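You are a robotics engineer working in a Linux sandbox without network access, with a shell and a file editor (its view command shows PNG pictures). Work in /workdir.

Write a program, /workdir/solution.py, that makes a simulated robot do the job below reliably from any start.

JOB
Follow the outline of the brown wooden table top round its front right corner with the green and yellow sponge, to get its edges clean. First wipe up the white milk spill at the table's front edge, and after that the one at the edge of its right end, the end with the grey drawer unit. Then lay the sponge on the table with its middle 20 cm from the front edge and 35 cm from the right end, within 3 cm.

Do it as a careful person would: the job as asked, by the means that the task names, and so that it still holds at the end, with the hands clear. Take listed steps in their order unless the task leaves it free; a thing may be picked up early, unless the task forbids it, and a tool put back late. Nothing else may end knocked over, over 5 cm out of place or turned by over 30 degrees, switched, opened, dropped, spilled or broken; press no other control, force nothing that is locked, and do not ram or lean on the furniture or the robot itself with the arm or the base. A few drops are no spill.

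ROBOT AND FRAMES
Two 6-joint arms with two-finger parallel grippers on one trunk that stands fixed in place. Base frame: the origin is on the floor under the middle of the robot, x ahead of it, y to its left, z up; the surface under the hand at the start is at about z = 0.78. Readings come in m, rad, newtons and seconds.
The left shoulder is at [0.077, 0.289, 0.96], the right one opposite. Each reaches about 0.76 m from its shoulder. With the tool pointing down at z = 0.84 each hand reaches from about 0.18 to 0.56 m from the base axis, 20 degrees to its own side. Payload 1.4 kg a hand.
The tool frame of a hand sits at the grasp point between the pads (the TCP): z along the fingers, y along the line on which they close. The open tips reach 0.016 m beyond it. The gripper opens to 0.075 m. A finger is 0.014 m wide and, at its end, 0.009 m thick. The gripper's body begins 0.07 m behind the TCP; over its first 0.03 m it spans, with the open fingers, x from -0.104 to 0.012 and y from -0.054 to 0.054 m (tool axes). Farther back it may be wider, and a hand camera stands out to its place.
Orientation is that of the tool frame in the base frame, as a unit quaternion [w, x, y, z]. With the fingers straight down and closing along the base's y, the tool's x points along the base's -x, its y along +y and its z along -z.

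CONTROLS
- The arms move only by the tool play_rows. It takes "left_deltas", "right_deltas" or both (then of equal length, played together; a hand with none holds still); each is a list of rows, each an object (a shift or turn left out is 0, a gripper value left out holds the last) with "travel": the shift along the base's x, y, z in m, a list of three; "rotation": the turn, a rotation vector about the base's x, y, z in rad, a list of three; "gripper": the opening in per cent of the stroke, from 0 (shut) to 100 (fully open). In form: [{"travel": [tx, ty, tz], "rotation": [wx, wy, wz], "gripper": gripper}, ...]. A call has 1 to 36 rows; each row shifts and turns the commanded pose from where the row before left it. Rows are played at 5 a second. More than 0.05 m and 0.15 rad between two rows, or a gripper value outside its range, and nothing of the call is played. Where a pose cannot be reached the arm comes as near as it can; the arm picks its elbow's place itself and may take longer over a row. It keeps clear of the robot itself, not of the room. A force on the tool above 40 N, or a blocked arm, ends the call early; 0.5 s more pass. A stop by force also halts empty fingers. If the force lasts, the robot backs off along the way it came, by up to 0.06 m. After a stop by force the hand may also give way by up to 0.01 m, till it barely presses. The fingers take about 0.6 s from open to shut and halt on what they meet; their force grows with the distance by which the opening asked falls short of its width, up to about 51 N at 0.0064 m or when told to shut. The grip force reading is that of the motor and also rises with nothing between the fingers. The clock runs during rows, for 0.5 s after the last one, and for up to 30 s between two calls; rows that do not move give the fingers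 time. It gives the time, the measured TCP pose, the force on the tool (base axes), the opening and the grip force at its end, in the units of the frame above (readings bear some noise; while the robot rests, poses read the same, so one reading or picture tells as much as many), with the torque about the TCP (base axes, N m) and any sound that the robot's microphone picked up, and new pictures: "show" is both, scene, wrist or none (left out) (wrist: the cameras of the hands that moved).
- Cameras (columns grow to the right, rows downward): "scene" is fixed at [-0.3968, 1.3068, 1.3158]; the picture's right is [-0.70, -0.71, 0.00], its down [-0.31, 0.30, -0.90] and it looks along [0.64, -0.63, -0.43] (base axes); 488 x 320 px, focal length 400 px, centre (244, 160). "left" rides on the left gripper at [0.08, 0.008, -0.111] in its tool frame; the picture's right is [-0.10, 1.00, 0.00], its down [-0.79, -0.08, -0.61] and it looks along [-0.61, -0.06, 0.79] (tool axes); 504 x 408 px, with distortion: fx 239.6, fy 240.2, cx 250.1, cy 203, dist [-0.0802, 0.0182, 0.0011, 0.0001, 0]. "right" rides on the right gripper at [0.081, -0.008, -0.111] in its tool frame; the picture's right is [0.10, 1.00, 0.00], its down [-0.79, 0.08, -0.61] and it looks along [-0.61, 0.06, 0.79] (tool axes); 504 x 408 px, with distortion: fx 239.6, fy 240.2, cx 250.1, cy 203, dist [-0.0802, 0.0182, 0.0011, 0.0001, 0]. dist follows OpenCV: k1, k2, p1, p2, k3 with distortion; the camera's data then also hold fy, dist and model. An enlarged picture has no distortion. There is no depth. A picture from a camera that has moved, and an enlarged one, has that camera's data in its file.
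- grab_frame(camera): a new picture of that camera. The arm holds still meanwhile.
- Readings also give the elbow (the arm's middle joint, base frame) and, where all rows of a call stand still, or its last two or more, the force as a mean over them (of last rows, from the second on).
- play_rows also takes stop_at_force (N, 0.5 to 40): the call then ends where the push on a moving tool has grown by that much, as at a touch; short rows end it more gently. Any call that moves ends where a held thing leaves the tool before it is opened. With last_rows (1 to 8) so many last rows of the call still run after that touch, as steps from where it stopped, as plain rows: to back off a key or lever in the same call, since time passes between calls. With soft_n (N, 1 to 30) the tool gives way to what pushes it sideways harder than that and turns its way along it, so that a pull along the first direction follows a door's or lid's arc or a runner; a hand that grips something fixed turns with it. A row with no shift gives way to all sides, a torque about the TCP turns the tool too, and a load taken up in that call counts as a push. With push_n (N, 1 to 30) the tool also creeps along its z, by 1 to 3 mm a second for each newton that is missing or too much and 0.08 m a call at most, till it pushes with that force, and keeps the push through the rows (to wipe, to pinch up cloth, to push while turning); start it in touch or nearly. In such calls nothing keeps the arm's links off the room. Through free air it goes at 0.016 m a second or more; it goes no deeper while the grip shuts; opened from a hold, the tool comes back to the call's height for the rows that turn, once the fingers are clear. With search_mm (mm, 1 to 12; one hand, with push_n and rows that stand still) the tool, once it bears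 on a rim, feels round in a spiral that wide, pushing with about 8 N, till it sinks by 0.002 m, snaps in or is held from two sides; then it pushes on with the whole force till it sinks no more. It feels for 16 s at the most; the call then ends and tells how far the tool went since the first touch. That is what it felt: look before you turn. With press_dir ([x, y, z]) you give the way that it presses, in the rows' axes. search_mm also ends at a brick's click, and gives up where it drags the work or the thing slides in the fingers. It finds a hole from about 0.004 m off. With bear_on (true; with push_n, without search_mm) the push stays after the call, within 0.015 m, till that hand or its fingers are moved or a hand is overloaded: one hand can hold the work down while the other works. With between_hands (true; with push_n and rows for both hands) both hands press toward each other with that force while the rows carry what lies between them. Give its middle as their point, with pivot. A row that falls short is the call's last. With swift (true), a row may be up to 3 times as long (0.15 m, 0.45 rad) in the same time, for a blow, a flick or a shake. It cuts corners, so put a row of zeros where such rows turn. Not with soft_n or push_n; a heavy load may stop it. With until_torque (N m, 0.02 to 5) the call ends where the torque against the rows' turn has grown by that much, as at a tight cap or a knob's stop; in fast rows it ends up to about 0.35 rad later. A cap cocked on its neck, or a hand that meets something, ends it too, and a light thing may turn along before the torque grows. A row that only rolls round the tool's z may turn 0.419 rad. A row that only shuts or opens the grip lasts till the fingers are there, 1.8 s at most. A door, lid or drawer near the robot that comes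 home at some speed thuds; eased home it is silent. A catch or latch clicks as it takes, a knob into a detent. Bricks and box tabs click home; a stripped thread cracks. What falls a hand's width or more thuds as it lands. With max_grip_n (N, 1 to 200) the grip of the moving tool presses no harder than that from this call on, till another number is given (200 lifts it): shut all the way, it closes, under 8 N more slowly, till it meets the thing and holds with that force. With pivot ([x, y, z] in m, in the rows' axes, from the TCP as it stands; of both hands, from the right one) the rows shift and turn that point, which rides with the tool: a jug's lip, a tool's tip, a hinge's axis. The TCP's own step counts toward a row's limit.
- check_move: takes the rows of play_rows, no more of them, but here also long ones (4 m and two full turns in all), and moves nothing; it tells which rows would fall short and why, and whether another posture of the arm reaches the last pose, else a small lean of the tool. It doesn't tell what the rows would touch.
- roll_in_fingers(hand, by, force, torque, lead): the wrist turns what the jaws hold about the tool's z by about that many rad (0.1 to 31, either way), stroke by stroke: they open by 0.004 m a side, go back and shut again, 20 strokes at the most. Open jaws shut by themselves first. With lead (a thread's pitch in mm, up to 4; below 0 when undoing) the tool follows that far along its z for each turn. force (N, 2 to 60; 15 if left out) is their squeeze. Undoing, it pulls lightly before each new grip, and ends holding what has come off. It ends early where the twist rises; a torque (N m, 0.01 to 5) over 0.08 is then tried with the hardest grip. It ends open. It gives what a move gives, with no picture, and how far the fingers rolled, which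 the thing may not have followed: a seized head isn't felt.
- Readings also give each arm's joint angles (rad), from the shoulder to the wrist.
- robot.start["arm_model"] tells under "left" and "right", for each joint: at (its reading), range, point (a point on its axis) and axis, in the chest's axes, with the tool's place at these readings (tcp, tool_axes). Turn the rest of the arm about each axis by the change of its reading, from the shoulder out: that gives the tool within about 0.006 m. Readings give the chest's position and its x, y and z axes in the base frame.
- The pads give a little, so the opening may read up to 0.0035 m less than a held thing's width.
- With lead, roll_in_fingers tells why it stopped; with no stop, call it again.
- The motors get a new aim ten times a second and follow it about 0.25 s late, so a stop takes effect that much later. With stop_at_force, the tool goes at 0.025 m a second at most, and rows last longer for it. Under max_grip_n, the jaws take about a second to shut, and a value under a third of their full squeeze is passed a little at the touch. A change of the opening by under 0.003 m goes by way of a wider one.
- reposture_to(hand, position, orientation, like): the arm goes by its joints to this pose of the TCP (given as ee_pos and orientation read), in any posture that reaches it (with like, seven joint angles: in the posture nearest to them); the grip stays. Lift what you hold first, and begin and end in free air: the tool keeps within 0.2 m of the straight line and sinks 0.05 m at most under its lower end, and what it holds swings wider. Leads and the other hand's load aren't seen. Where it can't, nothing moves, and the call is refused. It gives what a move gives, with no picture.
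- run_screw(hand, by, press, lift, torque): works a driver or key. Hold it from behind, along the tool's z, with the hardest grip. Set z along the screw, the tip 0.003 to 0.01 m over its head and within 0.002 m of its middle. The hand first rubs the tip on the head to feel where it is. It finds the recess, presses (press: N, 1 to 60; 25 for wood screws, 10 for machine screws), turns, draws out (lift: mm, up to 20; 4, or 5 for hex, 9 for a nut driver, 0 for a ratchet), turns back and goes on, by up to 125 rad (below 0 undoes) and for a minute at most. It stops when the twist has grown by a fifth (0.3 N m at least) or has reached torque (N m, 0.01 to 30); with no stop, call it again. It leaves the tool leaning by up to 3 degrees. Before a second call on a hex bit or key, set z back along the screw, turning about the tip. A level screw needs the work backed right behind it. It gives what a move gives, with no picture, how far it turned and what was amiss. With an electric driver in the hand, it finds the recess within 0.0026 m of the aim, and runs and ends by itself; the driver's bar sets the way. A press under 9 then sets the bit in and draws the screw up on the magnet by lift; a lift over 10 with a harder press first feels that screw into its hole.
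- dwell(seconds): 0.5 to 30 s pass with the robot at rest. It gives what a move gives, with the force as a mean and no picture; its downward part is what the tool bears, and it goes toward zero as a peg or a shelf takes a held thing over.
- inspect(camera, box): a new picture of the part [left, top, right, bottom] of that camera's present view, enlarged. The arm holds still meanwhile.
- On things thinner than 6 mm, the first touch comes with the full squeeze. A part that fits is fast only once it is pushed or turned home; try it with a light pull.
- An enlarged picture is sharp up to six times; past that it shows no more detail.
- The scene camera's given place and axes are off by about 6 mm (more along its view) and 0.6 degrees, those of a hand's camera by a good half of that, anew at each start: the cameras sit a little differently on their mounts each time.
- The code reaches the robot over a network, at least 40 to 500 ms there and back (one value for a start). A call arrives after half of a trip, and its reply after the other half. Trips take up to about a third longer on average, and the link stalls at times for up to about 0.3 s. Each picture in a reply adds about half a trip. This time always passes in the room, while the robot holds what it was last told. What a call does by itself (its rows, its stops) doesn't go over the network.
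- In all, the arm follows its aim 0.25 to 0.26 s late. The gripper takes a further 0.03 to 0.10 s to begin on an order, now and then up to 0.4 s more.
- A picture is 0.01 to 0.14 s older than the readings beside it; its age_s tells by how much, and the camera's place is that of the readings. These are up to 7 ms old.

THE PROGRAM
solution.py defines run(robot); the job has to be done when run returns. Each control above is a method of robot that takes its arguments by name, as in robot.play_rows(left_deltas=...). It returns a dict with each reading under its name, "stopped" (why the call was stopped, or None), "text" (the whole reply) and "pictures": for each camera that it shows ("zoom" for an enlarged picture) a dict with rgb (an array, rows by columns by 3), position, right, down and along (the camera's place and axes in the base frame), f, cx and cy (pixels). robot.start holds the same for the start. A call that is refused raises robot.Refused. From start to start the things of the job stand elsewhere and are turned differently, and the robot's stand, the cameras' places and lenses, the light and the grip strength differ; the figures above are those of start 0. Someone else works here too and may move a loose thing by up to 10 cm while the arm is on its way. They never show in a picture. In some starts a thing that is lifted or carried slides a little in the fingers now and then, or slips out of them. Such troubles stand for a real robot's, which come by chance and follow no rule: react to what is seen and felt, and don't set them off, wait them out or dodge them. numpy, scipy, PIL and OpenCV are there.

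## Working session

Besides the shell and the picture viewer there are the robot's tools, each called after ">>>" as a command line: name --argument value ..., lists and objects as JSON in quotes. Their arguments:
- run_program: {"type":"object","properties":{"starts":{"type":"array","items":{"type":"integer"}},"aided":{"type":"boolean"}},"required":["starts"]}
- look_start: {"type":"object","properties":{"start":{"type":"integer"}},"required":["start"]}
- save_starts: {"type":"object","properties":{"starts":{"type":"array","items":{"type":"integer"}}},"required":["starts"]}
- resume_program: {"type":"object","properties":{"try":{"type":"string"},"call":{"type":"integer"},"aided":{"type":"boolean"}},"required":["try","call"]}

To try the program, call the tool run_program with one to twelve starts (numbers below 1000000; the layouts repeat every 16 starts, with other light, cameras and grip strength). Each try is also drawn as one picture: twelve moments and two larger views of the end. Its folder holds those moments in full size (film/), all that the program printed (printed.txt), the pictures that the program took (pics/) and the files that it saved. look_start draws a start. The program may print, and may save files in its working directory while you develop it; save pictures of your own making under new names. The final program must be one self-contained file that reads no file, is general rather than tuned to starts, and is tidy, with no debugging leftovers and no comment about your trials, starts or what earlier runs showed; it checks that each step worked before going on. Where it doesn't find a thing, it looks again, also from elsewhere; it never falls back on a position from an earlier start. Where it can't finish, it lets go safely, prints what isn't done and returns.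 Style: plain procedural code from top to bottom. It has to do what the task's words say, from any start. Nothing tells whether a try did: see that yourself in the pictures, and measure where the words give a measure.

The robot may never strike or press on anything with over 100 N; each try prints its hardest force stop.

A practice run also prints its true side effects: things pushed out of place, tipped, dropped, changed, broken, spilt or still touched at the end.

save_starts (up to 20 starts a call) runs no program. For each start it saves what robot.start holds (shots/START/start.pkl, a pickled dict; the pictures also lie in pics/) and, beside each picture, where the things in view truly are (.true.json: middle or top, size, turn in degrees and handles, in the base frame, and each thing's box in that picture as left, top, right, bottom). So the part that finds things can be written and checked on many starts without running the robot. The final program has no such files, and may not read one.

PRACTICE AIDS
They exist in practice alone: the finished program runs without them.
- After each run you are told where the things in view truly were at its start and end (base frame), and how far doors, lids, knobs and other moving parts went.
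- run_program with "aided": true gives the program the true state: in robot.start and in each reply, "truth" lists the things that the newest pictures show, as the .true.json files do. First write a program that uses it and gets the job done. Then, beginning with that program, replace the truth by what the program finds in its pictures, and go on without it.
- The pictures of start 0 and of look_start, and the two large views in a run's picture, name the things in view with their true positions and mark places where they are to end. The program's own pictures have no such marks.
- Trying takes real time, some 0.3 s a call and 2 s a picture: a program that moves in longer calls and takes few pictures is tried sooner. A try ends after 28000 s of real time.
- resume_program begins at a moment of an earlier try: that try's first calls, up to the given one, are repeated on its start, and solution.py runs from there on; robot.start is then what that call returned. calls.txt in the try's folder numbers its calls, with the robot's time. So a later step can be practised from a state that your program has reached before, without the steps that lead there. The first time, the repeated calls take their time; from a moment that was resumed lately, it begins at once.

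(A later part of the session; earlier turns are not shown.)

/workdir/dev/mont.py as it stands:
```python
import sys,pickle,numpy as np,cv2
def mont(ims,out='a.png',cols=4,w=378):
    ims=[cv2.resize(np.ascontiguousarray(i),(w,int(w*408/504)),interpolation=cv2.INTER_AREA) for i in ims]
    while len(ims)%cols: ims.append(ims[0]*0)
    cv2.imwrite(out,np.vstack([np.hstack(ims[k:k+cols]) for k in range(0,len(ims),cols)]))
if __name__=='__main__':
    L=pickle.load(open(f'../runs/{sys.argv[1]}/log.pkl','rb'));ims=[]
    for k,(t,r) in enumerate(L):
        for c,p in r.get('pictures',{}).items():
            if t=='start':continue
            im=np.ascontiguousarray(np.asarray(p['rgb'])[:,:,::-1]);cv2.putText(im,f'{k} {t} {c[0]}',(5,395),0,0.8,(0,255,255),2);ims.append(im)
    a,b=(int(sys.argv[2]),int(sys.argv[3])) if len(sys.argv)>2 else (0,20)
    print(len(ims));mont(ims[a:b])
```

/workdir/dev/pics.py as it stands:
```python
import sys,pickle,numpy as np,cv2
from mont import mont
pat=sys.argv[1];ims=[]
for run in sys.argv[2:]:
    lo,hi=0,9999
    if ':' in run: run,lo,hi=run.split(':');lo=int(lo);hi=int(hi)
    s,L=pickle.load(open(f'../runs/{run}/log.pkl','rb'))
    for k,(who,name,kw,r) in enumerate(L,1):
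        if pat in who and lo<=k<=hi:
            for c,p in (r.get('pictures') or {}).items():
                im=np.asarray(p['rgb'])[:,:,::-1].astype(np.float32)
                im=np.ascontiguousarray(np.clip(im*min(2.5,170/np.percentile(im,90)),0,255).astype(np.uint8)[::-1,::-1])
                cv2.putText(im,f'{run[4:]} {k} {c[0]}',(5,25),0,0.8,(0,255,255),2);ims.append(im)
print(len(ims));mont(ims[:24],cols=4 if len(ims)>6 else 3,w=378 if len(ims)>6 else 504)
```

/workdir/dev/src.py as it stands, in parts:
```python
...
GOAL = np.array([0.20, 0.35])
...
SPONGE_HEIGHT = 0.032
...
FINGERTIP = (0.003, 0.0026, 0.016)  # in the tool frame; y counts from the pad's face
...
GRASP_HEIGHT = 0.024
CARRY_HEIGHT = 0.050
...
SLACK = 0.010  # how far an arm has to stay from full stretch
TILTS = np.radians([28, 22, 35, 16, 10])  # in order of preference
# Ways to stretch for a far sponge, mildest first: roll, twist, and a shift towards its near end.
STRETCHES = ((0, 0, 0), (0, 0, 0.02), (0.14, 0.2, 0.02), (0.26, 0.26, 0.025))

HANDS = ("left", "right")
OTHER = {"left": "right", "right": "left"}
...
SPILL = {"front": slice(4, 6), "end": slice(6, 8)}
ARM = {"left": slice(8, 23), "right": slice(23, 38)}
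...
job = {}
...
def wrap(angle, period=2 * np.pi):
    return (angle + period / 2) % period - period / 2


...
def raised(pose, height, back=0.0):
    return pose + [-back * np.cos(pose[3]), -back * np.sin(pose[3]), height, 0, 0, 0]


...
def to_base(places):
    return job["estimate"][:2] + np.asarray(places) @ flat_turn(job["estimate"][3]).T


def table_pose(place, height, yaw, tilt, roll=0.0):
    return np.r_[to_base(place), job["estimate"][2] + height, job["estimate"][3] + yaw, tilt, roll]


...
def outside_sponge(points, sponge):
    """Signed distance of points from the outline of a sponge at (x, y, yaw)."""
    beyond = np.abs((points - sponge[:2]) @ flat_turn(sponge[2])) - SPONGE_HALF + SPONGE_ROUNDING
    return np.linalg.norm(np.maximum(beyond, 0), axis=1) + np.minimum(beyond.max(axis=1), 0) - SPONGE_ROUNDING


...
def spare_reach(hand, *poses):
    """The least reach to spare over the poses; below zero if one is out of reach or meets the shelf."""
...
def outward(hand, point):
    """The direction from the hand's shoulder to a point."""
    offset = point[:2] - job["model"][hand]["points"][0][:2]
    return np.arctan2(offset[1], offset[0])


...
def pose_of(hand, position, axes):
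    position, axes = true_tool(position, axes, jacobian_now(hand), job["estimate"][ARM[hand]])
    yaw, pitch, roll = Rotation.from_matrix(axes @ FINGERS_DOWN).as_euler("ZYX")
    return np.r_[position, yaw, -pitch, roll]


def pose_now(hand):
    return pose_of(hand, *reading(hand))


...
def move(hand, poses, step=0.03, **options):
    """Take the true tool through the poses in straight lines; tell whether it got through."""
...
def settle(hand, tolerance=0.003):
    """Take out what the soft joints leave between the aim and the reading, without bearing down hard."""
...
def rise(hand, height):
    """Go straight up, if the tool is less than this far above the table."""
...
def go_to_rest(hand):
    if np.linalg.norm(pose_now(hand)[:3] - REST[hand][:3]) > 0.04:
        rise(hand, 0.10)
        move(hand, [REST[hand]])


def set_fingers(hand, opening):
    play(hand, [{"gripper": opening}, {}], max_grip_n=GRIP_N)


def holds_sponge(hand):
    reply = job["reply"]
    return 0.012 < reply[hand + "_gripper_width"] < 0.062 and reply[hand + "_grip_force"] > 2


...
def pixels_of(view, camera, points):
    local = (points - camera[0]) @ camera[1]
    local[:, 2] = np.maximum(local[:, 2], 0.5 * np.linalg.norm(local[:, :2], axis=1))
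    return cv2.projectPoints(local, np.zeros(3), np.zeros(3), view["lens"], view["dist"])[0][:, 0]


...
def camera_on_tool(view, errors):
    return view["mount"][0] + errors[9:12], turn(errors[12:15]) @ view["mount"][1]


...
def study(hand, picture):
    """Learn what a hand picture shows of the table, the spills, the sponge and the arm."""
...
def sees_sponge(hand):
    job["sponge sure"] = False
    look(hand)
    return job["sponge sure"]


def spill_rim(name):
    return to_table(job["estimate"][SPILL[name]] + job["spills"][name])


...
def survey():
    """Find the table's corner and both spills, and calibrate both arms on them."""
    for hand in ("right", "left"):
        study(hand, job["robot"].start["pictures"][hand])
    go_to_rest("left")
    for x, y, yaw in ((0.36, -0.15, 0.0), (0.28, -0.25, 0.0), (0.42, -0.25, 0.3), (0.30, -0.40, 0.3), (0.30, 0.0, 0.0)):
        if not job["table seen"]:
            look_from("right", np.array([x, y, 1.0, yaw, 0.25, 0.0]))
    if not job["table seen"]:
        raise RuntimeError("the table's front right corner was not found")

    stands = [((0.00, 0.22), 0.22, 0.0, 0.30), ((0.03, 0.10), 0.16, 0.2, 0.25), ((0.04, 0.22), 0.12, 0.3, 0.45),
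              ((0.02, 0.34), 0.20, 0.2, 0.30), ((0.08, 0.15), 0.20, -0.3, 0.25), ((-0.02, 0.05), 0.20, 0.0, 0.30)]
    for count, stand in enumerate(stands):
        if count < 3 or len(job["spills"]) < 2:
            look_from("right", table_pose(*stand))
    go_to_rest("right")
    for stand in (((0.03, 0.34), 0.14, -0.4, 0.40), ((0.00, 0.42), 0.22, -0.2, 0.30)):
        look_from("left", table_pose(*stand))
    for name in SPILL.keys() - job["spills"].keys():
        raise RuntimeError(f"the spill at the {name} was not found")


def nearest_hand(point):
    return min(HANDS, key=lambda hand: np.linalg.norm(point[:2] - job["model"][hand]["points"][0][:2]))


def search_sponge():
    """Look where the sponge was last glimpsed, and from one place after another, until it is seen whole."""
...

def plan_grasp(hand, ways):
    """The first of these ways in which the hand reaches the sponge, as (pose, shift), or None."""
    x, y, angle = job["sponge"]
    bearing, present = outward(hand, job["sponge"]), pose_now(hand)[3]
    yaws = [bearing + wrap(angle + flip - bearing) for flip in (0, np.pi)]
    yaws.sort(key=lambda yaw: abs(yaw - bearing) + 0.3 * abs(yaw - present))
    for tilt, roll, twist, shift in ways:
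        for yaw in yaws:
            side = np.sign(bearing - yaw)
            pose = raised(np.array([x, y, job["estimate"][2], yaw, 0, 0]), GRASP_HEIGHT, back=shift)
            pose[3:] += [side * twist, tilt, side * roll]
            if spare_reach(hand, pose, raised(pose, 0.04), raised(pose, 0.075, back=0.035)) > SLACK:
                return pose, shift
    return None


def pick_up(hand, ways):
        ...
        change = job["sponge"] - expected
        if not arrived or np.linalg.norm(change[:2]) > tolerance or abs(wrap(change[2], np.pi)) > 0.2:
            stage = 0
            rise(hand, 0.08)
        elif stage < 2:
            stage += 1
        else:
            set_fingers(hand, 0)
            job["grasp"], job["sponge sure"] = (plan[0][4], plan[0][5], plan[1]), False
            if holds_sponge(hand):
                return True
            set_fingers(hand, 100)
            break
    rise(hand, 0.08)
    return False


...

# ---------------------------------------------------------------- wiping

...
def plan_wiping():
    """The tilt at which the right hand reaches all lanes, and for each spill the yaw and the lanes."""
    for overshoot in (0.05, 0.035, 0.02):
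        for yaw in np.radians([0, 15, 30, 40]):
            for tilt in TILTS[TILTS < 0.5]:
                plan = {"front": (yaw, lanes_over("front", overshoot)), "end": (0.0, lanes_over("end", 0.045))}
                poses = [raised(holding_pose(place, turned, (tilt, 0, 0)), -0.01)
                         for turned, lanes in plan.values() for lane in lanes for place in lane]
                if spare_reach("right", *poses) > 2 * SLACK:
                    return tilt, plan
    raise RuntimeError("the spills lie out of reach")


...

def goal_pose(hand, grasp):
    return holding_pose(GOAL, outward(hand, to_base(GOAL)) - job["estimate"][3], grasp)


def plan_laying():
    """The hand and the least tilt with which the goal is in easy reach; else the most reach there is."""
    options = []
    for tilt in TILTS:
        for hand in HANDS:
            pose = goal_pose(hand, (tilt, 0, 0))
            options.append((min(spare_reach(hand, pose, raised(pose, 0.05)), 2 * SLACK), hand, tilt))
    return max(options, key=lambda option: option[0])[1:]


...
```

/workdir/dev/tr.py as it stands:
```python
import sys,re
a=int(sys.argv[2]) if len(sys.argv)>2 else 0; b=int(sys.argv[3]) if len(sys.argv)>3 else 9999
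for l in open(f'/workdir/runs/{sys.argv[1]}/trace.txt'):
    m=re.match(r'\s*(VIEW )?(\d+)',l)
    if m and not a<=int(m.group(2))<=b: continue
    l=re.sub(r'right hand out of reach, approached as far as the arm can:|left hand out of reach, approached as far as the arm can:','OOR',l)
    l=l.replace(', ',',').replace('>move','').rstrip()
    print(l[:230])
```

View /workdir/dev/a.png

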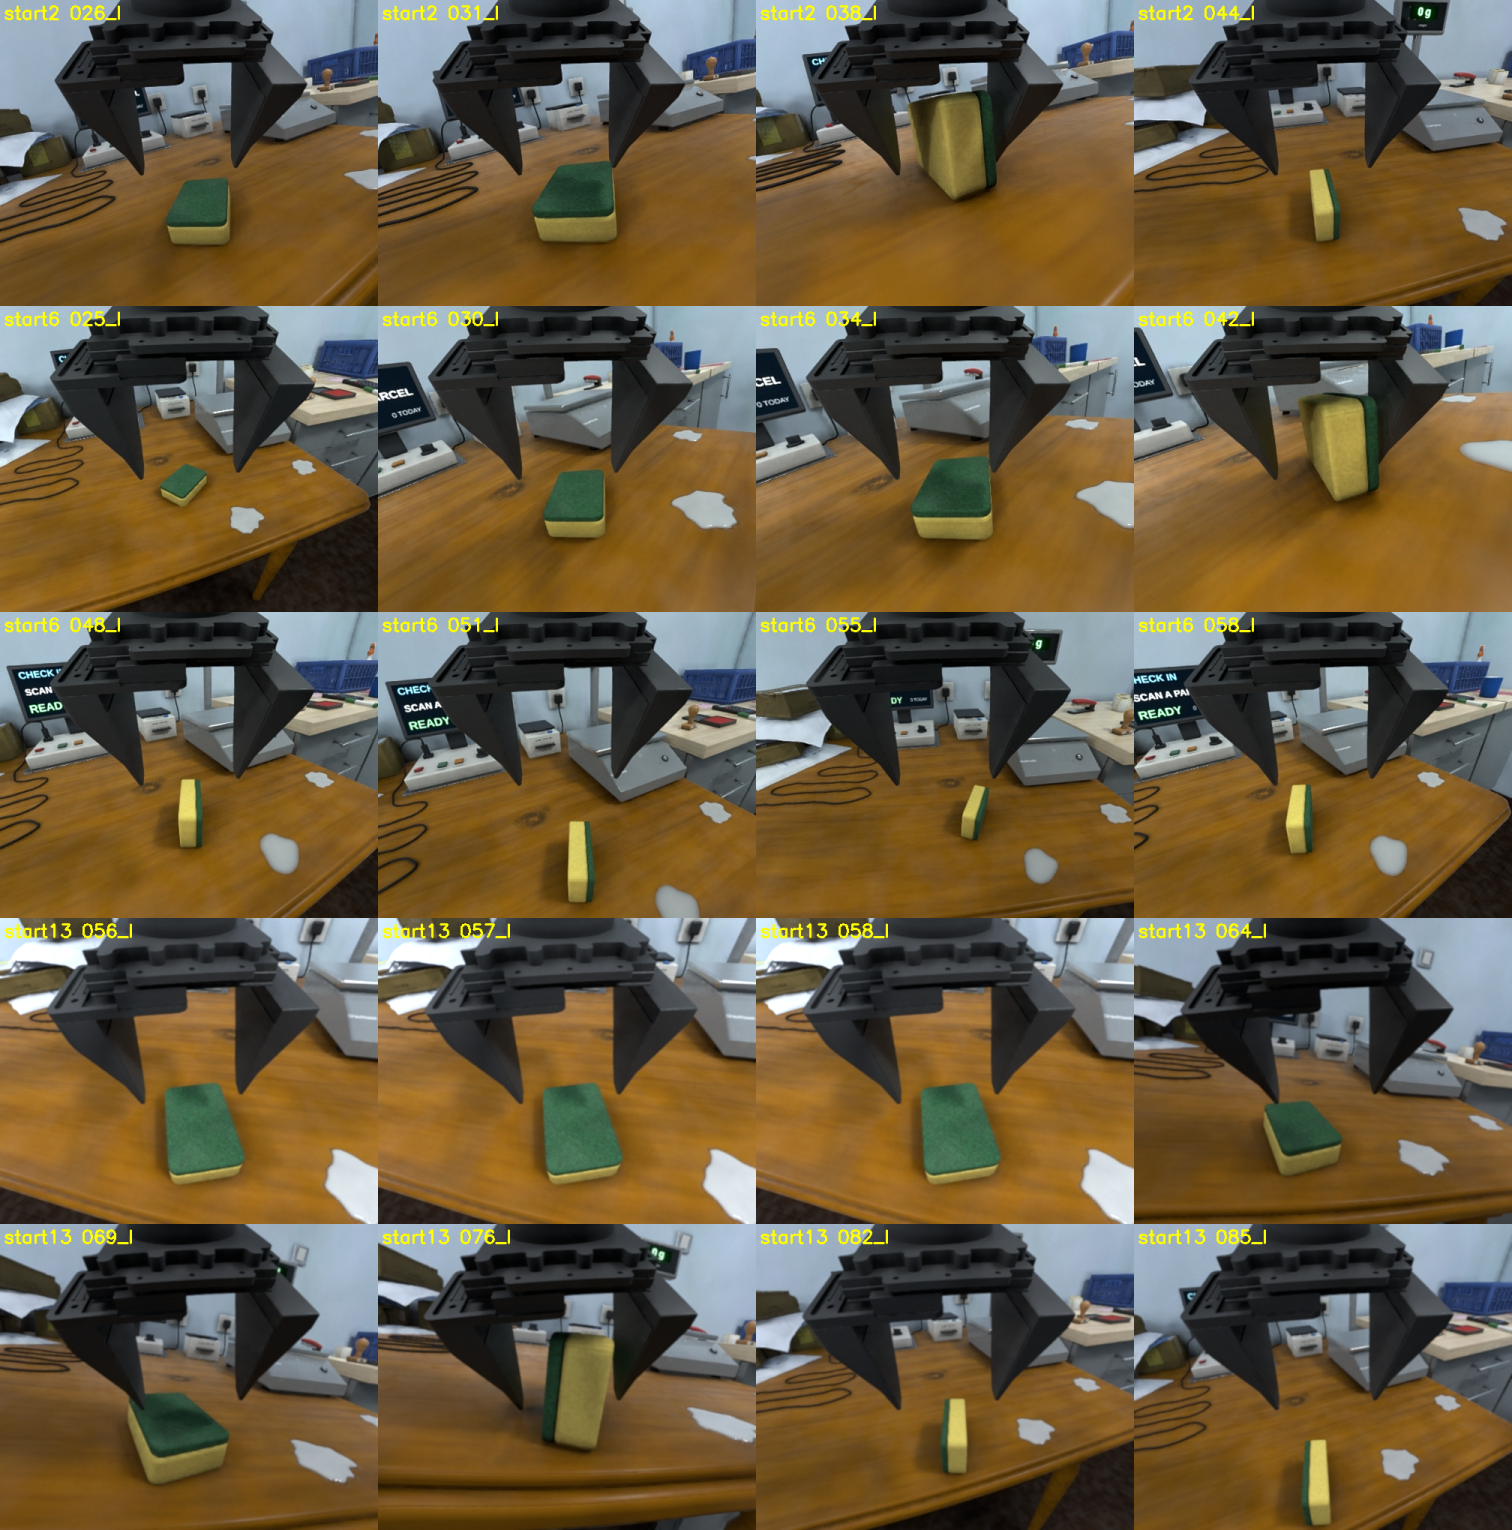

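```bash
cd /workdir/dev; python - <<'E'
s=open('src.py').read()
def rep(a,b,n=1):
    global s
    assert s.count(a)==n,(s.count(a),a)
    s=s.replace(a,b)
rep('''# Ways to stretch for a far sponge, mildest first: roll, twist, and a shift towards its near end.
STRETCHES = ((0, 0, 0), (0, 0, 0.02), (0.14, 0.2, 0.02), (0.26, 0.26, 0.025))
''','')
rep('''def table_pose(place, height, yaw, tilt, roll=0.0):
    return np.r_[to_base(place), job["estimate"][2] + height, job["estimate"][3] + yaw, tilt, roll]
''','''def table_pose(place, height, yaw, tilt):
    return np.r_[to_base(place), job["estimate"][2] + height, job["estimate"][3] + yaw, tilt, 0.0]
''')
a=s.index('def plan_grasp(hand, ways):'); b=s.index('# ---------------------------------------------------------------- wiping')
s=s[:a]+'''def plan_grasp(hand, tilts):
    """The pose that takes the sponge by its long sides, at the first of these tilts in reach, or None."""
    x, y, angle = job["sponge"]
    bearing, present = outward(hand, job["sponge"]), pose_now(hand)[3]
    yaws = [bearing + wrap(angle + flip - bearing) for flip in (0, np.pi)]
    yaws.sort(key=lambda yaw: abs(yaw - bearing) + 0.3 * abs(yaw - present))
    for tilt in tilts:
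        for yaw in yaws:
            pose = np.array([x, y, job["estimate"][2] + GRASP_HEIGHT, yaw, tilt, 0.0])
            if spare_reach(hand, pose, raised(pose, 0.04), raised(pose, 0.075, back=0.035)) > SLACK:
                return pose
    return None


def sponge_at_fingertips(view):
    """Whether the picture shows the sponge on the line between the fingertips."""
    line = np.linspace([0, -view["gap"], FINGERTIP[2]], [0, view["gap"], FINGERTIP[2]], 20)
    columns, rows = pixels_of(view, camera_on_tool(view, job["estimate"][ARM[view["hand"]]]), line).astype(int).T
    return (view["green"] | view["foam"])[rows, columns].mean() > 0.2


def lift_off(hand):
    """Open the hand, lift it, and see that the sponge stays on the table."""
    pose = pose_of(hand, *job["aim"][hand])
    pose[2] = job["estimate"][2] + GRASP_HEIGHT
    for attempt in range(4):
        if attempt:  # foam that has caught on a fingertip comes free when it is set down and squeezed
            move(hand, [pose], step=0.01)
            settle(hand)
            set_fingers(hand, 60)
        set_fingers(hand, 100)
        rise(hand, 0.085)
        job["sponge"], job["sponge sure"] = pose[[0, 1, 3]], False
        view = look(hand)
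        if job["sponge sure"] or not sponge_at_fingertips(view):
            return


def let_go(hand):
    """Set the sponge down where it is, if it is still held, and leave it."""
    if holds_sponge(hand):
        pose = pose_of(hand, *job["aim"][hand])
        move(hand, [raised(pose, job["estimate"][2] + GRASP_HEIGHT - pose[2])], step=0.008)
        settle(hand)
    lift_off(hand)


def pick_up(hand, tilts):
    """Close in on the sponge in stages, looking anew at each; tell whether it is in the hand."""
    go_to_rest(OTHER[hand])
    rise(hand, 0.08)
    stages = ((0.075, 0.035, 0.03, 0.03), (0.04, 0.0, 0.015, 0.012), (0.0, 0.0, 0.008, 0.009))
    stage = 0
    for _ in range(12):
        pose, expected = plan_grasp(hand, tilts), job["sponge"]
        if pose is None:
            break
        height, back, step, tolerance = stages[stage]
        arrived = move(hand, [raised(pose, height, back)], step)
        settle(hand, 0.0025 if stage else 0.006)
        if not sees_sponge(hand):
            break
        change = job["sponge"] - expected
        if not arrived or np.linalg.norm(change[:2]) > tolerance or abs(wrap(change[2], np.pi)) > 0.2:
            stage = 0
            rise(hand, 0.08)
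        elif stage < 2:
            stage += 1
        else:
            set_fingers(hand, 0)
            job["tilt"], job["sponge sure"] = pose[4], False
            if holds_sponge(hand):
                return True
            break
    if stage == 2:
        lift_off(hand)
    return False


def draw_nearer(hand):
    """Set the fingertips on the middle of a sponge that is too far to grasp, and draw it nearer."""
    go_to_rest(OTHER[hand])
    rise(hand, 0.08)
    for height in (0.06, 0.03):
        pose = np.r_[job["sponge"][:2], job["estimate"][2] + SPONGE_HEIGHT, outward(hand, job["sponge"]), max(TILTS), 0]
        pose, expected = raised(pose, 0.005, back=0.01), job["sponge"]
        if spare_reach(hand, pose, raised(pose, 0.06)) < 0:
            raise RuntimeError("the sponge lies out of reach")
        move(hand, [raised(pose, height)], step=0.02)
        settle(hand)
        if not sees_sponge(hand) or np.linalg.norm((job["sponge"] - expected)[:2]) > height / 3:
            return
    set_fingers(hand, 15)
    if move(hand, [pose], step=0.008):
        settle(hand)
        move(hand, [raised(pose, 0.0, back=0.06)], step=0.008)
    rise(hand, 0.06)
    lift_off(hand)


def holding_pose(place, yaw, tilt):
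    """The pose at which a sponge held at this tilt lies with its middle on this place."""
    return table_pose(place, GRASP_HEIGHT, yaw, tilt)


def carry(hand, pose):
    """Carry the sponge low over the table and lower it to pose; tell whether it is still held."""
    rise(hand, CARRY_HEIGHT)
    if not (holds_sponge(hand) and move(hand, [raised(pose, CARRY_HEIGHT - GRASP_HEIGHT)], step=0.02)):
        return False
    settle(hand, 0.004)
    return holds_sponge(hand) and move(hand, [pose], step=0.008) and holds_sponge(hand)


def set_aside(giver, taker, tilt):
    """Lay the sponge on a dry place in good reach of both hands, near the goal but off it."""
    wet = [spill_rim(name) for name in SPILL if name not in job["clean"]]
    options = []
    for place in ((front, end) for front in (0.085, 0.12, 0.17) for end in np.arange(0.20, 0.50, 0.025)):
        for yaw in (-0.4, 0.0, 0.4):
            dry = all(outside_sponge(rim, np.r_[place, yaw]).min() > 0.03 for rim in wet)
            distance = np.linalg.norm(GOAL - place)
            if dry and distance > 0.07:
                pose, taken = holding_pose(place, yaw, job["tilt"]), holding_pose(place, yaw, tilt)
                gives = spare_reach(giver, pose, raised(pose, 0.05))
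                takes = spare_reach(taker, taken, raised(taken, 0.05))
                options.append((gives > SLACK, min(gives, takes, 3 * SLACK), -distance, -abs(yaw), pose))
    if holds_sponge(giver):
        carry(giver, max(options, key=lambda option: option[:-1])[-1])
    let_go(giver)


def fetch(hand, tilt):
    """Get the sponge into this hand at this tilt, moving it nearer first if need be."""
    for _ in range(10):
        search_sponge()
        if plan_grasp(hand, [tilt]) is not None:
            if pick_up(hand, [tilt]):
                return
            continue
        helpers = [helper for helper in (hand, OTHER[hand]) if plan_grasp(helper, TILTS) is not None]
        if not helpers:
            draw_nearer(nearest_hand(job["sponge"]))
        elif pick_up(helpers[0], TILTS):
            set_aside(helpers[0], hand, tilt)
    raise RuntimeError("the sponge could not be picked up")


'''+s[b:]
rep('holding_pose(place, turned, (tilt, 0, 0))','holding_pose(place, turned, tilt)')
rep('job["grasp"]','job["tilt"]',3)
rep('''def goal_pose(hand, grasp):
    return holding_pose(GOAL, outward(hand, to_base(GOAL)) - job["estimate"][3], grasp)''','''def goal_pose(hand, tilt):
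    return holding_pose(GOAL, outward(hand, to_base(GOAL)) - job["estimate"][3], tilt)''')
rep('goal_pose(hand, (tilt, 0, 0))','goal_pose(hand, tilt)')
rep('"""The hand and the least tilt with which','"""The first hand and tilt with which')
rep('''    for name in SPILL.keys() - job["spills"].keys():
        raise RuntimeError(f"the spill at the {name} was not found")
''','''    if len(job["spills"]) < 2:
        raise RuntimeError("the two spills were not both found")
''')
rep('''    """Find the table's corner and both spills, and calibrate both arms on them."""
    for hand in ("right", "left"):
        study(hand, job["robot"].start["pictures"][hand])
''','''    """Find the table's corner and both spills, and calibrate both arms on them."""
    for hand in ("right", "left"):
        study(hand, job["robot"].start["pictures"][hand])
    for hand in HANDS:
        set_fingers(hand, 100)
''')
open('src.py','w').write(s)
E
cat > hook.py <<'E'

def tr(hand):
    r=job['robot'].grab_frame(camera=hand)
    t=[a for a in r['truth'] if a['name']=='sponge']
    if not t: return np.full(4,np.nan)
    return np.r_[t[0]['centre'],t[0]['top_z']]
def harness():
    global settle,sponge_at_fingertips,look
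    rng=np.random.default_rng(int(abs(job['estimate'][:2].sum())*1e7))
    hand='left';out=open('stats.txt','w')
    c=np.array([a for a in job['robot'].start['truth'] if a['name']=='table front strip'][0]['top'][:2])-[0.13,0.87]
    print('gauge',((job['estimate'][:2]-c)*1000).round(),file=out)
    settle0,look0=settle,look
    log=[]
    def lk(h):
        v=look0(h); log.append((int(job['sponge sure']),int(sponge_at_fingertips(v)))); return v
    look=lk
    for k in range(8):
        search_sponge()
        tilts=TILTS if k%2==0 else np.r_[np.radians(10),TILTS]
        if not pick_up(hand,tilts): print('nopick',file=out,flush=True);continue
        place=(0.17,0.50) if k%2==0 else (0.10,0.48)
        yaw=rng.uniform(-1.4,1.2)
        if spare_reach(hand,holding_pose(place,yaw,job['tilt']))<0.01: yaw=0
        ok=carry(hand,holding_pose(place,yaw,job['tilt']))
        log.clear();let_go(hand);b=tr(hand)
        print('put',round(np.degrees(job['tilt'])),round(yaw,1),int(ok),'miss',((b[:2]-c-place)*1000).round().tolist(),b[3],log,file=out,flush=True)
        if k%2==0:
            search_sponge();log.clear();draw_nearer(hand);d=tr(hand)
            print('   drag',((d-b)[:2]*1000).round().tolist(),d[3],log,file=out,flush=True)
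wipe_spills=harness
lay_sponge=lambda:None
E
cat src.py wrap.py hook.py > ../solution.py; python -c "import src"; awk 'length>120' src.py
```

```text
(no output)
```

>>> run_program --starts '[1,6,14,9,2,7]' --aided true

```text
start 1: the program ran to its end; ended at 373 s after 315 calls; force stops 0; side effects: sponge was laid on the spill, not wiped over it; picture: runs/018_start1/film.png
truly, at the start (base frame, m): sponge middle [0.439, 0.214, 0.796]; table front strip top [0.457, 0.6, 0.78], turned -90.0 degrees; parcel scale tare button middle [0.626, -0.2, 0.844], slid to -0.0 (shut 0.0, open 0.002)
truly, at the end (base frame, m): sponge middle [0.433, 0.214, 0.796]; table front strip top [0.457, 0.6, 0.78], turned -90.0 degrees
truly, parts that move: parcel scale tare button slides from 0 (shut) to 2 (open) mm: -0 at the start, -0 to -0 on the way, -0 at the end; undo key slides from 0 (shut) to 3 (open) mm: -0 at the start, -0 to -0 on the way, -0 at the end; mode dial turns from -40 (shut) to 40 (open) degrees: -40 at the start, -40 to -40 on the way, -40 at the end; print key slides from 0 (shut) to 3 (open) mm: -0 at the start, -0 to -0 on the way, -0 at the end
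not done: wiping up the spill at the front; wiping up the spill at the end; following the outline round the corner; laying the sponge in its place

start 6: the program ran to its end; ended at 401 s after 325 calls; force stops 0; side effects: sponge was laid on the spill, not wiped over it; picture: runs/018_start6/film.png
truly, at the start (base frame, m): sponge middle [0.56, 0.115, 0.796]; table front strip top [0.507, 0.6, 0.78], turned -90.0 degrees; parcel scale tare button middle [0.676, -0.2, 0.844], slid to -0.0 (shut 0.0, open 0.002)
truly, at the end (base frame, m): sponge middle [0.484, 0.213, 0.796]; table front strip top [0.507, 0.6, 0.78], turned -90.0 degrees
truly, parts that move: parcel scale tare button slides from 0 (shut) to 2 (open) mm: -0 at the start, -0 to -0 on the way, -0 at the end; undo key slides from 0 (shut) to 3 (open) mm: -0 at the start, -0 to -0 on the way, -0 at the end; mode dial turns from -40 (shut) to 40 (open) degrees: -40 at the start, -40 to -40 on the way, -40 at the end; print key slides from 0 (shut) to 3 (open) mm: -0 at the start, -0 to -0 on the way, -0 at the end
not done: wiping up the spill at the front; wiping up the spill at the end; following the outline round the corner; laying the sponge in its place

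start 14: the program ran to its end; ended at 447 s after 331 calls; force stops 0; side effects: sponge was laid on the spill, not wiped over it; picture: runs/018_start14/film.png
truly, at the start (base frame, m): sponge middle [0.435, 0.237, 0.796]; table front strip top [0.507, 0.55, 0.78], turned -90.0 degrees
truly, at the end (base frame, m): sponge middle [0.479, 0.168, 0.796]; table front strip top [0.507, 0.55, 0.78], turned -90.0 degrees
truly, parts that move: parcel scale tare button slides from 0 (shut) to 2 (open) mm: -0 at the start, -0 to -0 on the way, -0 at the end; undo key slides from 0 (shut) to 3 (open) mm: -0 at the start, -0 to -0 on the way, -0 at the end; mode dial turns from -40 (shut) to 40 (open) degrees: -40 at the start, -40 to -40 on the way, -40 at the end; print key slides from 0 (shut) to 3 (open) mm: -0 at the start, -0 to -0 on the way, -0 at the end
not done: wiping up the spill at the front; wiping up the spill at the end; following the outline round the corner; laying the sponge in its place

start 9: the program ran to its end; ended at 292 s after 256 calls; force stops 0; side effects: sponge was laid on the spill, not wiped over it; picture: runs/018_start9/film.png
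truly, at the start (base frame, m): sponge middle [0.513, 0.282, 0.796]; table front strip top [0.457, 0.6, 0.78], turned -90.0 degrees
truly, at the end (base frame, m): sponge middle [0.418, 0.213, 0.813]; table front strip top [0.457, 0.6, 0.78], turned -90.0 degrees
truly, parts that move: parcel scale tare button slides from 0 (shut) to 2 (open) mm: -0 at the start, -0 to -0 on the way, -0 at the end; undo key slides from 0 (shut) to 3 (open) mm: -0 at the start, -0 to -0 on the way, -0 at the end; print key slides from 0 (shut) to 3 (open) mm: -0 at the start, -0 to -0 on the way, -0 at the end; mode dial turns from -40 (shut) to 40 (open) degrees: -40 at the start, -40 to -40 on the way, -40 at the end; terminal power switch turns from -12 (shut) to 12 (open) degrees: 12 at the start, 12 to 12 on the way, 12 at the end
not done: wiping up the spill at the front; wiping up the spill at the end; following the outline round the corner; laying the sponge in its place

start 2: the program ran to its end; ended at 365 s after 263 calls; force stops 0; side effects: sponge was laid on the spill, not wiped over it; picture: runs/018_start2/film.png
truly, at the start (base frame, m): sponge middle [0.523, 0.257, 0.796]; table front strip top [0.507, 0.6, 0.78], turned -90.0 degrees
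truly, at the end (base frame, m): sponge middle [0.469, 0.211, 0.813]; table front strip top [0.507, 0.6, 0.78], turned -90.0 degrees
truly, parts that move: parcel scale tare button slides from 0 (shut) to 2 (open) mm: -0 at the start, -0 to -0 on the way, -0 at the end; undo key slides from 0 (shut) to 3 (open) mm: -0 at the start, -0 to -0 on the way, -0 at the end; mode dial turns from -40 (shut) to 40 (open) degrees: -40 at the start, -40 to -40 on the way, -40 at the end
stopped: the sponge was not found
not done: wiping up the spill at the front; wiping up the spill at the end; following the outline round the corner; laying the sponge in its place

start 7: the program ran to its end; ended at 394 s after 313 calls; force stops 0; side effects: sponge was laid on the spill, not wiped over it; picture: runs/018_start7/film.png
truly, at the start (base frame, m): sponge middle [0.396, 0.225, 0.796]; table front strip top [0.407, 0.6, 0.78], turned -90.0 degrees; parcel scale middle [0.695, -0.14, 0.97], turned -90.0 degrees
truly, at the end (base frame, m): sponge middle [0.379, 0.215, 0.796]; table front strip top [0.407, 0.6, 0.78], turned -90.0 degrees; rubber stamp middle [0.66, -0.41, 0.909], turned -80.0 degrees; ink pad middle [0.68, -0.55, 0.878], turned -90.0 degrees
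truly, parts that move: parcel scale tare button slides from 0 (shut) to 2 (open) mm: -0 at the start, -0 to -0 on the way, -0 at the end; undo key slides from 0 (shut) to 3 (open) mm: -0 at the start, -0 to -0 on the way, -0 at the end; mode dial turns from -40 (shut) to 40 (open) degrees: -40 at the start, -40 to -40 on the way, -40 at the end; print key slides from 0 (shut) to 3 (open) mm: -0 at the start, -0 to -0 on the way, -0 at the end
not done: wiping up the spill at the front; wiping up the spill at the end; following the outline round the corner; laying the sponge in its place
```

```bash
cd /workdir/runs; for d in 018_*; do echo == $d; cat $d/stats.txt; done
```

```text
== 018_start1
gauge [-3.  4.]
put 28 0.5 1 miss [3.0, -4.0] 0.812 [(1, 0)]
   drag [-11.0, 1.0] 0.812 [(1, 0), (1, 1), (1, 0)]
put 10 -1.3 1 miss [3.0, -8.0] 0.812 [(1, 1)]
put 28 -0.6 1 miss [6.0, -10.0] 0.812 [(1, 0)]
   drag [-45.0, 8.0] 0.812 [(1, 0), (1, 0), (1, 0)]
put 10 0.6 1 miss [4.0, 2.0] 0.812 [(1, 1)]
put 28 -0.8 1 miss [3.0, -2.0] 0.812 [(1, 0)]
   drag [-42.0, 7.0] 0.812 [(1, 0), (1, 0), (1, 0)]
put 10 0.6 1 miss [1.0, 4.0] 0.812 [(1, 1)]
put 28 0.0 1 miss [7.0, 1.0] 0.812 [(1, 0)]
   drag [-45.0, 8.0] 0.812 [(1, 0), (1, 0), (1, 0)]
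put 10 0.2 1 miss [6.0, 4.0] 0.812 [(1, 1)]
== 018_start14
gauge [-7.  3.]
put 28 -0.6 1 miss [3.0, -1.0] 0.812 [(1, 0)]
   drag [-49.0, 12.0] 0.812 [(1, 0), (1, 0), (1, 0)]
put 10 -0.9 1 miss [14.0, -13.0] 0.812 [(0, 1), (1, 1)]
put 28 -1.0 1 miss [0.0, -2.0] 0.812 [(1, 0)]
   drag [-8.0, 1.0] 0.812 [(1, 0), (1, 0), (1, 0)]
put 10 -1.3 1 miss [3.0, 2.0] 0.812 [(1, 1)]
put 28 -0.4 1 miss [5.0, 6.0] 0.812 [(1, 0)]
   drag [-43.0, 10.0] 0.812 [(1, 0), (1, 0), (1, 0)]
put 10 -0.3 1 miss [6.0, 7.0] 0.812 [(1, 1)]
put 28 0.7 1 miss [-2.0, 10.0] 0.812 [(1, 0)]
   drag [2.0, 21.0] 0.812 [(1, 0), (1, 0), (1, 0)]
put 10 0.8 1 miss [2.0, 8.0] 0.812 [(1, 1)]
== 018_start2
gauge [-0.  0.]
put 28 0.9 1 miss [-5.0, 2.0] 0.812 [(1, 0)]
   drag [0.0, 15.0] 0.812 [(1, 0), (1, 0), (1, 0)]
put 10 1.1 1 miss [-1.0, 1.0] 0.812 [(1, 1)]
put 28 -1.2 1 miss [-1.0, -8.0] 0.812 [(1, 0)]
   drag [-7.0, -14.0] 0.812 [(1, 0), (1, 0), (1, 0)]
put 10 0.7 1 miss [2.0, -1.0] 0.812 [(1, 1)]
nopick
== 018_start6
gauge [-2. -1.]
put 28 -1.4 1 miss [-3.0, -6.0] 0.812 [(1, 0)]
   drag [0.0, -7.0] 0.812 [(1, 0), (1, 0), (1, 0)]
put 10 0.7 1 miss [-5.0, 2.0] 0.812 [(1, 1)]
put 28 0.9 1 miss [8.0, 5.0] 0.812 [(1, 0)]
   drag [1.0, 16.0] 0.812 [(1, 0), (1, 1), (1, 1)]
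put 10 -0.2 1 miss [3.0, 2.0] 0.812 [(1, 1)]
put 28 -0.4 1 miss [3.0, 2.0] 0.812 [(1, 0)]
   drag [-40.0, 6.0] 0.812 [(1, 0), (1, 1), (1, 0)]
put 10 -1.2 1 miss [2.0, 2.0] 0.812 [(1, 1)]
put 28 -0.6 1 miss [5.0, 1.0] 0.812 [(1, 0)]
   drag [-49.0, 7.0] 0.812 [(1, 0), (1, 1), (1, 0)]
put 10 -0.7 1 miss [7.0, 3.0] 0.812 [(1, 1)]
== 018_start7
gauge [-12.   1.]
put 28 0.5 1 miss [3.0, 7.0] 0.812 [(1, 0)]
   drag [-62.0, 9.0] 0.812 [(1, 0), (1, 0), (1, 0)]
put 10 0.3 1 miss [4.0, 4.0] 0.812 [(1, 1)]
put 28 -0.7 1 miss [3.0, -1.0] 0.812 [(1, 0)]
   drag [-49.0, 9.0] 0.812 [(1, 0), (1, 0), (1, 0)]
put 10 0.8 1 miss [0.0, 8.0] 0.812 [(1, 1)]
put 28 -0.8 1 miss [2.0, 2.0] 0.812 [(1, 0)]
   drag [-43.0, 8.0] 0.812 [(1, 0), (1, 0), (1, 0)]
put 10 0.3 1 miss [6.0, 4.0] 0.812 [(1, 1)]
put 28 -0.2 1 miss [6.0, 4.0] 0.812 [(1, 0)]
   drag [-43.0, 8.0] 0.812 [(1, 0), (1, 1), (1, 0)]
put 10 0.2 1 miss [2.0, 5.0] 0.812 [(1, 1)]
== 018_start9
gauge [-13.  -6.]
put 28 0.3 1 miss [-1.0, 4.0] 0.812 [(1, 0)]
   drag [-58.0, 7.0] 0.812 [(1, 0), (1, 0), (1, 0)]
put 10 0.7 1 miss [-3.0, 3.0] 0.812 [(1, 1)]
put 28 0.2 1 miss [6.0, 0.0] 0.812 [(1, 0)]
   drag [-46.0, 8.0] 0.812 [(1, 0), (1, 1), (1, 0)]
put 10 1.0 1 miss [1.0, 5.0] 0.812 [(1, 1)]
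nopick
nopick
nopick
nopick
```

```bash
cd /workdir/dev; grep -n "pick_up" ../runs/018_start2/trace.txt | tail -12 | cut -c1-40 | tr '\n' ' '; echo; python tr.py 018_start2 180 208; grep -n "lift_off" ../runs/018_start9/trace.txt | cut -c1-70 | tail -12
```

```text
153:189 263.9 harness>pick_up>lift_off>m 154:190 264.8 harness>pick_up>lift_off>s 155:191 267.6 harness>pick_up>lift_off>s 156:192 268.9 harness>pick_up>lift_off>s 157:193 270.6 harness>pick_up>lift_off>r 158:194 271.6 harness>pick_up>lift_off>r 160:197 275.5 harness>pick_up>lift_off>m 161:198 276.4 harness>pick_up>lift_off>s 162:199 279.1 harness>pick_up>lift_off>s 163:200 280.5 harness>pick_up>lift_off>s 164:201 282.2 harness>pick_up>lift_off>r 165:202 283.2 harness>pick_up>lift_off>r 
   VIEW 180 left 0.2s table [0.3784,-0.2693,0.7784,-0.0139] sp False ([0.4779,0.2149,0.657],[0.0928,0.4855]) true [0.464,0.218,0.813] 0.845
181 252.1 harness>pick_up>lift_off l 7 err [4,-2,13] p [0.4814,0.2061,0.8152] F [-0.6,-0.5,1.5] w 0.0749 0.1
182 253.0 harness>pick_up>lift_off>settle l 1 err [-1,0,-1] p [0.4768,0.2086,0.8019] F [-4.3,1.4,1.9] w 0.0749 0.1
183 255.9 harness>pick_up>lift_off>set_fingers l 2 err [-1,0,-2] p [0.4759,0.2082,0.8005] F [-2.8,1.0,1.4] w 0.0451 0.1
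184 257.3 harness>pick_up>lift_off>set_fingers l 2 err [-1,0,-2] p [0.4759,0.2081,0.8005] F [-1.7,0.7,1.3] w 0.075 0.0
185 259.0 harness>pick_up>lift_off>rise l 5 err [-6,2,-14] p [0.4695,0.2099,0.8499] F [-0.9,0.9,-2.4] w 0.075 0.1
186 260.0 harness>pick_up>lift_off>rise>settle l 1 err [1,-1,1] p [0.4756,0.2078,0.8643] F [5.5,-1.1,-1.7] w 0.075 0.1
   VIEW 188 left 0.2s table [0.3784,-0.2693,0.7784,-0.014] sp False ([0.4831,0.2089,0.6338],[0.098,0.4796]) true [0.468,0.213,0.813] 0.845
189 263.9 harness>pick_up>lift_off l 7 err [6,-2,14] p [0.483,0.2059,0.8168] F [1.8,-0.8,1.5] w 0.075 0.0
190 264.8 harness>pick_up>lift_off>settle l 1 err [-1,0,0] p [0.4767,0.2081,0.8023] F [-1.0,-0.7,1.2] w 0.075 0.1
191 267.6 harness>pick_up>lift_off>set_fingers l 2 err [-1,0,-1] p [0.4762,0.208,0.801] F [-1.9,1.6,1.3] w 0.0451 0.0
192 268.9 harness>pick_up>lift_off>set_fingers l 2 err [-1,0,-2] p [0.4763,0.2082,0.8009] F [-1.6,0.1,1.7] w 0.0749 0.0
193 270.6 harness>pick_up>lift_off>rise l 5 err [-5,2,-14] p [0.4709,0.2102,0.8497] F [0.3,1.1,-2.1] w 0.0749 0.0
194 271.6 harness>pick_up>lift_off>rise>settle l 1 err [0,1,0] p [0.4758,0.2091,0.8641] F [6.7,-1.9,-1.7] w 0.0749 0.0
   VIEW 196 left 0.2s table [0.3784,-0.2693,0.7784,-0.014] sp False ([0.4829,0.2073,0.6391],[0.0979,0.478]) true [0.468,0.212,0.813] 0.845
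197 275.5 harness>pick_up>lift_off l 7 err [4,-2,14] p [0.4817,0.2063,0.8167] F [1.2,-1.3,1.9] w 0.0749 0.0
198 276.4 harness>pick_up>lift_off>settle l 1 err [-1,0,-2] p [0.4764,0.208,0.801] F [-6.8,2.0,1.7] w 0.0749 0.1
199 279.1 harness>pick_up>lift_off>set_fingers l 2 err [-1,0,-2] p [0.4762,0.2077,0.8002] F [-2.3,0.2,1.1] w 0.0449 0.1
200 280.5 harness>pick_up>lift_off>set_fingers l 2 err [-1,0,-2] p [0.4763,0.2078,0.8001] F [-3.2,0.3,1.1] w 0.0754 0.1
201 282.2 harness>pick_up>lift_off>rise l 5 err [-5,2,-14] p [0.4706,0.21,0.8502] F [-0.8,-0.2,-3.3] w 0.0754 0.0
202 283.2 harness>pick_up>lift_off>rise>settle l 1 err [0,-1,0] p [0.4755,0.2072,0.8642] F [5.8,-1.4,-1.3] w 0.0754 0.1
   VIEW 204 left 0.2s table [0.3784,-0.2694,0.7783,-0.014] sp False ([0.4846,0.2063,0.6392],[0.0995,0.4771]) true [0.469,0.211,0.813] 0.845
205 287.7 harness>search_sponge>look_from l 10 err [4,-1,6] p [0.3894,0.2245,0.9454] F [2.8,-1.5,0.1] w 0.0754 0.0
   VIEW 207 left 0.2s table [0.3784,-0.2694,0.7782,-0.0139] sp False ([0.4779,0.2208,0.8127],[0.0926,0.4915]) true [0.469,0.211,0.813] 0.845
208 290.6 harness>search_sponge>look_from l 2 err [1,-1,6] p [0.4269,0.2276,0.9854] F [-3.4,0.2,-3.8] w 0.0754 0.0
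END table [0.3781,-0.2699,0.7778,-0.0147] {'front': [0.0655,0.3004],'end': [0.1524,0.0739]}
END left [0.6,0.4,0.6,-2.5,0.7,-2.9] [-4.8,0.6,-0.4,4.2,-0.2,-0.6]
END right [-0.1,0.1,0.0,-1.3,1.1,-0.5] [0.5,3.0,-0.4,7.6,2.2,-3.7]
158:194 215.7 harness>pick_up>lift_off>move l 7 err [4, -2, 13] p [0.4
159:195 216.5 harness>pick_up>lift_off>settle l 1 err [0, 1, -1] p [0.
160:196 219.2 harness>pick_up>lift_off>set_fingers l 2 err [-3, 1, -4]
161:197 220.4 harness>pick_up>lift_off>set_fingers l 2 err [-2, 1, -4]
162:198 222.0 harness>pick_up>lift_off>rise>move l 5 err [-6, 3, -12] 
163:199 222.7 harness>pick_up>lift_off>rise>settle l 1 err [1, -1, 1] 
165:202 226.1 harness>pick_up>lift_off>move l 7 err [7, -3, 12] p [0.4
166:203 226.8 harness>pick_up>lift_off>settle l 1 err [0, 0, -1] p [0.
167:204 229.4 harness>pick_up>lift_off>set_fingers l 2 err [0, 0, -3] 
168:205 230.6 harness>pick_up>lift_off>set_fingers l 2 err [0, 0, -3] 
169:206 232.1 harness>pick_up>lift_off>rise>move l 5 err [-7, 3, -11] 
170:207 232.9 harness>pick_up>lift_off>rise>settle l 1 err [2, 0, 0] p
```

```bash
cd /workdir/dev; python tr.py 018_start2 155 178; python tr.py 018_start9 166 192;  python pics.py "" 018_start2:155:181 018_start9:166:193
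```

```text
155 222.8 harness>let_go l 1 err [3,1,10] p [0.4815,0.2077,0.816] F [0.5,-0.8,1.5] w 0.0386 8.4
156 223.8 harness>let_go>settle l 1 err [1,1,-1] p [0.4789,0.2076,0.805] F [-4.8,0.9,1.3] w 0.0386 9.4
157 225.2 harness>let_go>lift_off>set_fingers l 2 err [1,1,-1] p [0.4789,0.2076,0.805] F [-1.4,-0.1,0.8] w 0.0749 0.0
158 227.0 harness>let_go>lift_off>rise l 5 err [-5,2,-13] p [0.4733,0.2093,0.8537] F [6.6,-1.3,-1.6] w 0.0749 0.0
159 227.9 harness>let_go>lift_off>rise>settle l 1 err [1,0,0] p [0.4786,0.208,0.867] F [-1.6,0.4,-2.3] w 0.0749 0.1
   VIEW 161 left 0.2s table [0.3784,-0.2692,0.7783,-0.014] sp True ([0.4837,0.2109,0.629],[0.0986,0.4815]) true [0.479,0.209,0.796] 0.812
163 231.6 harness>pick_up l 4 err [3,0,5] p [0.4518,0.1897,0.8825] F [4.7,-1.2,-0.4] w 0.0749 0.0
   VIEW 165 left 0.3s table [0.3783,-0.2692,0.7782,-0.0139] sp True ([0.4846,0.2081,0.6276],[0.0996,0.4788]) true [0.479,0.209,0.796] 0.812
166 235.0 harness>pick_up l 4 err [0,1,11] p [0.4776,0.2072,0.8531] F [-3.2,0.0,-0.5] w 0.0749 0.1
167 235.9 harness>pick_up>settle l 1 err [1,0,0] p [0.4794,0.2064,0.8428] F [-4.0,1.8,0.3] w 0.0749 0.0
   VIEW 169 left 0.3s table [0.3784,-0.2693,0.7783,-0.0139] sp True ([0.4834,0.2099,0.6291],[0.0984,0.4806]) true [0.479,0.209,0.796] 0.812
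170 239.9 harness>pick_up l 6 err [5,0,8] p [0.4825,0.2078,0.8101] F [1.2,-0.8,4.5] w 0.0749 0.1
171 240.8 harness>pick_up>settle l 1 err [1,1,-4] p [0.478,0.209,0.798] F [-0.4,0.6,1.4] w 0.0749 0.0
172 241.7 harness>pick_up>settle l 1 err [0,0,-5] p [0.4773,0.2083,0.7979] F [2.1,-0.9,0.9] w 0.0749 0.1
173 242.7 harness>pick_up>settle l 1 err [-4,1,-5] p [0.4738,0.2093,0.7973] F [-3.3,1.7,-0.9] w 0.0749 0.2
   VIEW 175 left 0.2s table [0.3784,-0.2693,0.7784,-0.0139] sp False ([0.4642,0.2038,0.8063],[0.0792,0.4743]) true [0.464,0.217,0.813] 0.845
176 245.5 harness>pick_up>lift_off>set_fingers l 2 err [-4,1,-5] p [0.4739,0.2091,0.7975] F [0.5,-0.4,-2.1] w 0.0749 0.0
177 247.2 harness>pick_up>lift_off>rise l 5 err [-5,0,-9] p [0.4683,0.2095,0.8549] F [0.7,0.3,-3.0] w 0.0749 0.0
178 248.2 harness>pick_up>lift_off>rise>settle l 1 err [-1,-1,-1] p [0.4719,0.2083,0.8632] F [1.8,-1.1,-1.5] w 0.0749 0.0
END table [0.3781,-0.2699,0.7778,-0.0147] {'front': [0.0655,0.3004],'end': [0.1524,0.0739]}
END left [0.6,0.4,0.6,-2.5,0.7,-2.9] [-4.8,0.6,-0.4,4.2,-0.2,-0.6]
END right [-0.1,0.1,0.0,-1.3,1.1,-0.5] [0.5,3.0,-0.4,7.6,2.2,-3.7]
167 187.8 harness>pick_up l 4 err [5,0,5] p [0.4117,0.1804,0.8882] F [5.7,-2.7,-0.6] w 0.075 0.1
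168 188.6 harness>pick_up>settle l 1 err [2,-1,4] p [0.4087,0.1799,0.8871] F [1.0,0.3,0.9] w 0.075 0.0
   VIEW 170 left 0.2s table [0.3125,-0.2739,0.7794,-0.0198] sp True ([0.4196,0.2047,1.0017],[0.0976,0.4806]) true [0.428,0.215,0.796] 0.812
171 191.3 harness>pick_up l 4 err [-1,-1,8] p [0.4249,0.2074,0.8559] F [-1.1,-1.3,1.5] w 0.075 0.0
172 192.1 harness>pick_up>settle l 1 err [-5,1,-5] p [0.4212,0.2095,0.8428] F [-4.5,2.1,-1.1] w 0.075 0.0
173 192.8 harness>pick_up>settle l 1 err [1,0,-1] p [0.4265,0.209,0.8466] F [-2.7,0.5,-1.0] w 0.075 0.1
   VIEW 175 left 0.2s table [0.3125,-0.2737,0.7796,-0.0201] sp True ([0.4188,0.2071,0.9997],[0.0966,0.4828]) true [0.428,0.215,0.796] 0.812
176 196.0 harness>pick_up l 6 err [3,1,8] p [0.4283,0.2113,0.8154] F [-1.6,-0.7,4.1] w 0.075 0.2
177 196.8 harness>pick_up>settle l 1 err [3,0,-2] p [0.4283,0.2105,0.806] F [0.9,-1.8,2.4] w 0.075 0.0
178 197.5 harness>pick_up>settle l 1 err [-1,0,-2] p [0.425,0.211,0.8058] F [-3.8,2.1,0.7] w 0.075 0.1
   VIEW 180 left 0.4s table [0.3124,-0.2737,0.7795,-0.0205] sp False ([0.415,0.206,1.3007],[0.0927,0.4816]) true [0.412,0.217,0.813] 0.845
181 200.0 harness>pick_up>lift_off>set_fingers l 2 err [-1,0,-2] p [0.425,0.211,0.8058] F [-4.2,2.8,2.3] w 0.075 0.0
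182 201.6 harness>pick_up>lift_off>rise l 5 err [-5,1,-12] p [0.4197,0.2121,0.8571] F [-0.1,0.4,-3.1] w 0.075 0.0
183 202.3 harness>pick_up>lift_off>rise>settle l 1 err [1,-1,2] p [0.4256,0.2102,0.8711] F [-0.3,0.5,-3.1] w 0.075 0.0
   VIEW 185 left 0.2s table [0.3124,-0.2736,0.7796,-0.0208] sp False ([0.4206,0.2081,1.1453],[0.0982,0.4838]) true [0.412,0.217,0.813] 0.845
186 205.6 harness>pick_up>lift_off l 7 err [6,-2,10] p [0.4313,0.209,0.818] F [0.9,-1.4,2.4] w 0.075 0.1
187 206.4 harness>pick_up>lift_off>settle l 1 err [1,-1,-1] p [0.4263,0.2098,0.8068] F [1.2,-0.9,2.3] w 0.075 0.0
188 208.9 harness>pick_up>lift_off>set_fingers l 2 err [-1,0,-2] p [0.4249,0.2101,0.8054] F [-2.4,1.4,1.8] w 0.0451 0.0
189 210.1 harness>pick_up>lift_off>set_fingers l 2 err [-1,0,-3] p [0.4248,0.2103,0.8051] F [-3.7,1.3,0.0] w 0.0751 0.0
190 211.7 harness>pick_up>lift_off>rise l 5 err [-4,2,-11] p [0.4198,0.2123,0.8577] F [-0.1,0.2,-3.1] w 0.0751 0.0
191 212.4 harness>pick_up>lift_off>rise>settle l 1 err [-1,1,0] p [0.4228,0.2112,0.8694] F [1.4,-0.3,-2.2] w 0.0751 0.1
END table [0.3123,-0.2749,0.7794,-0.0195] {'front': [0.0652,0.301],'end': [0.1519,0.0738]}
END left [0.4,-0.1,1.0,-0.3,-1.8,1.1] [-1.8,2.6,0.4,-6.2,-3.2,1.1]
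END right [-0.1,0.2,0.1,2.6,2.2,-1.2] [0.6,2.3,-1.4,2.6,-3.1,-5.6]
12
```

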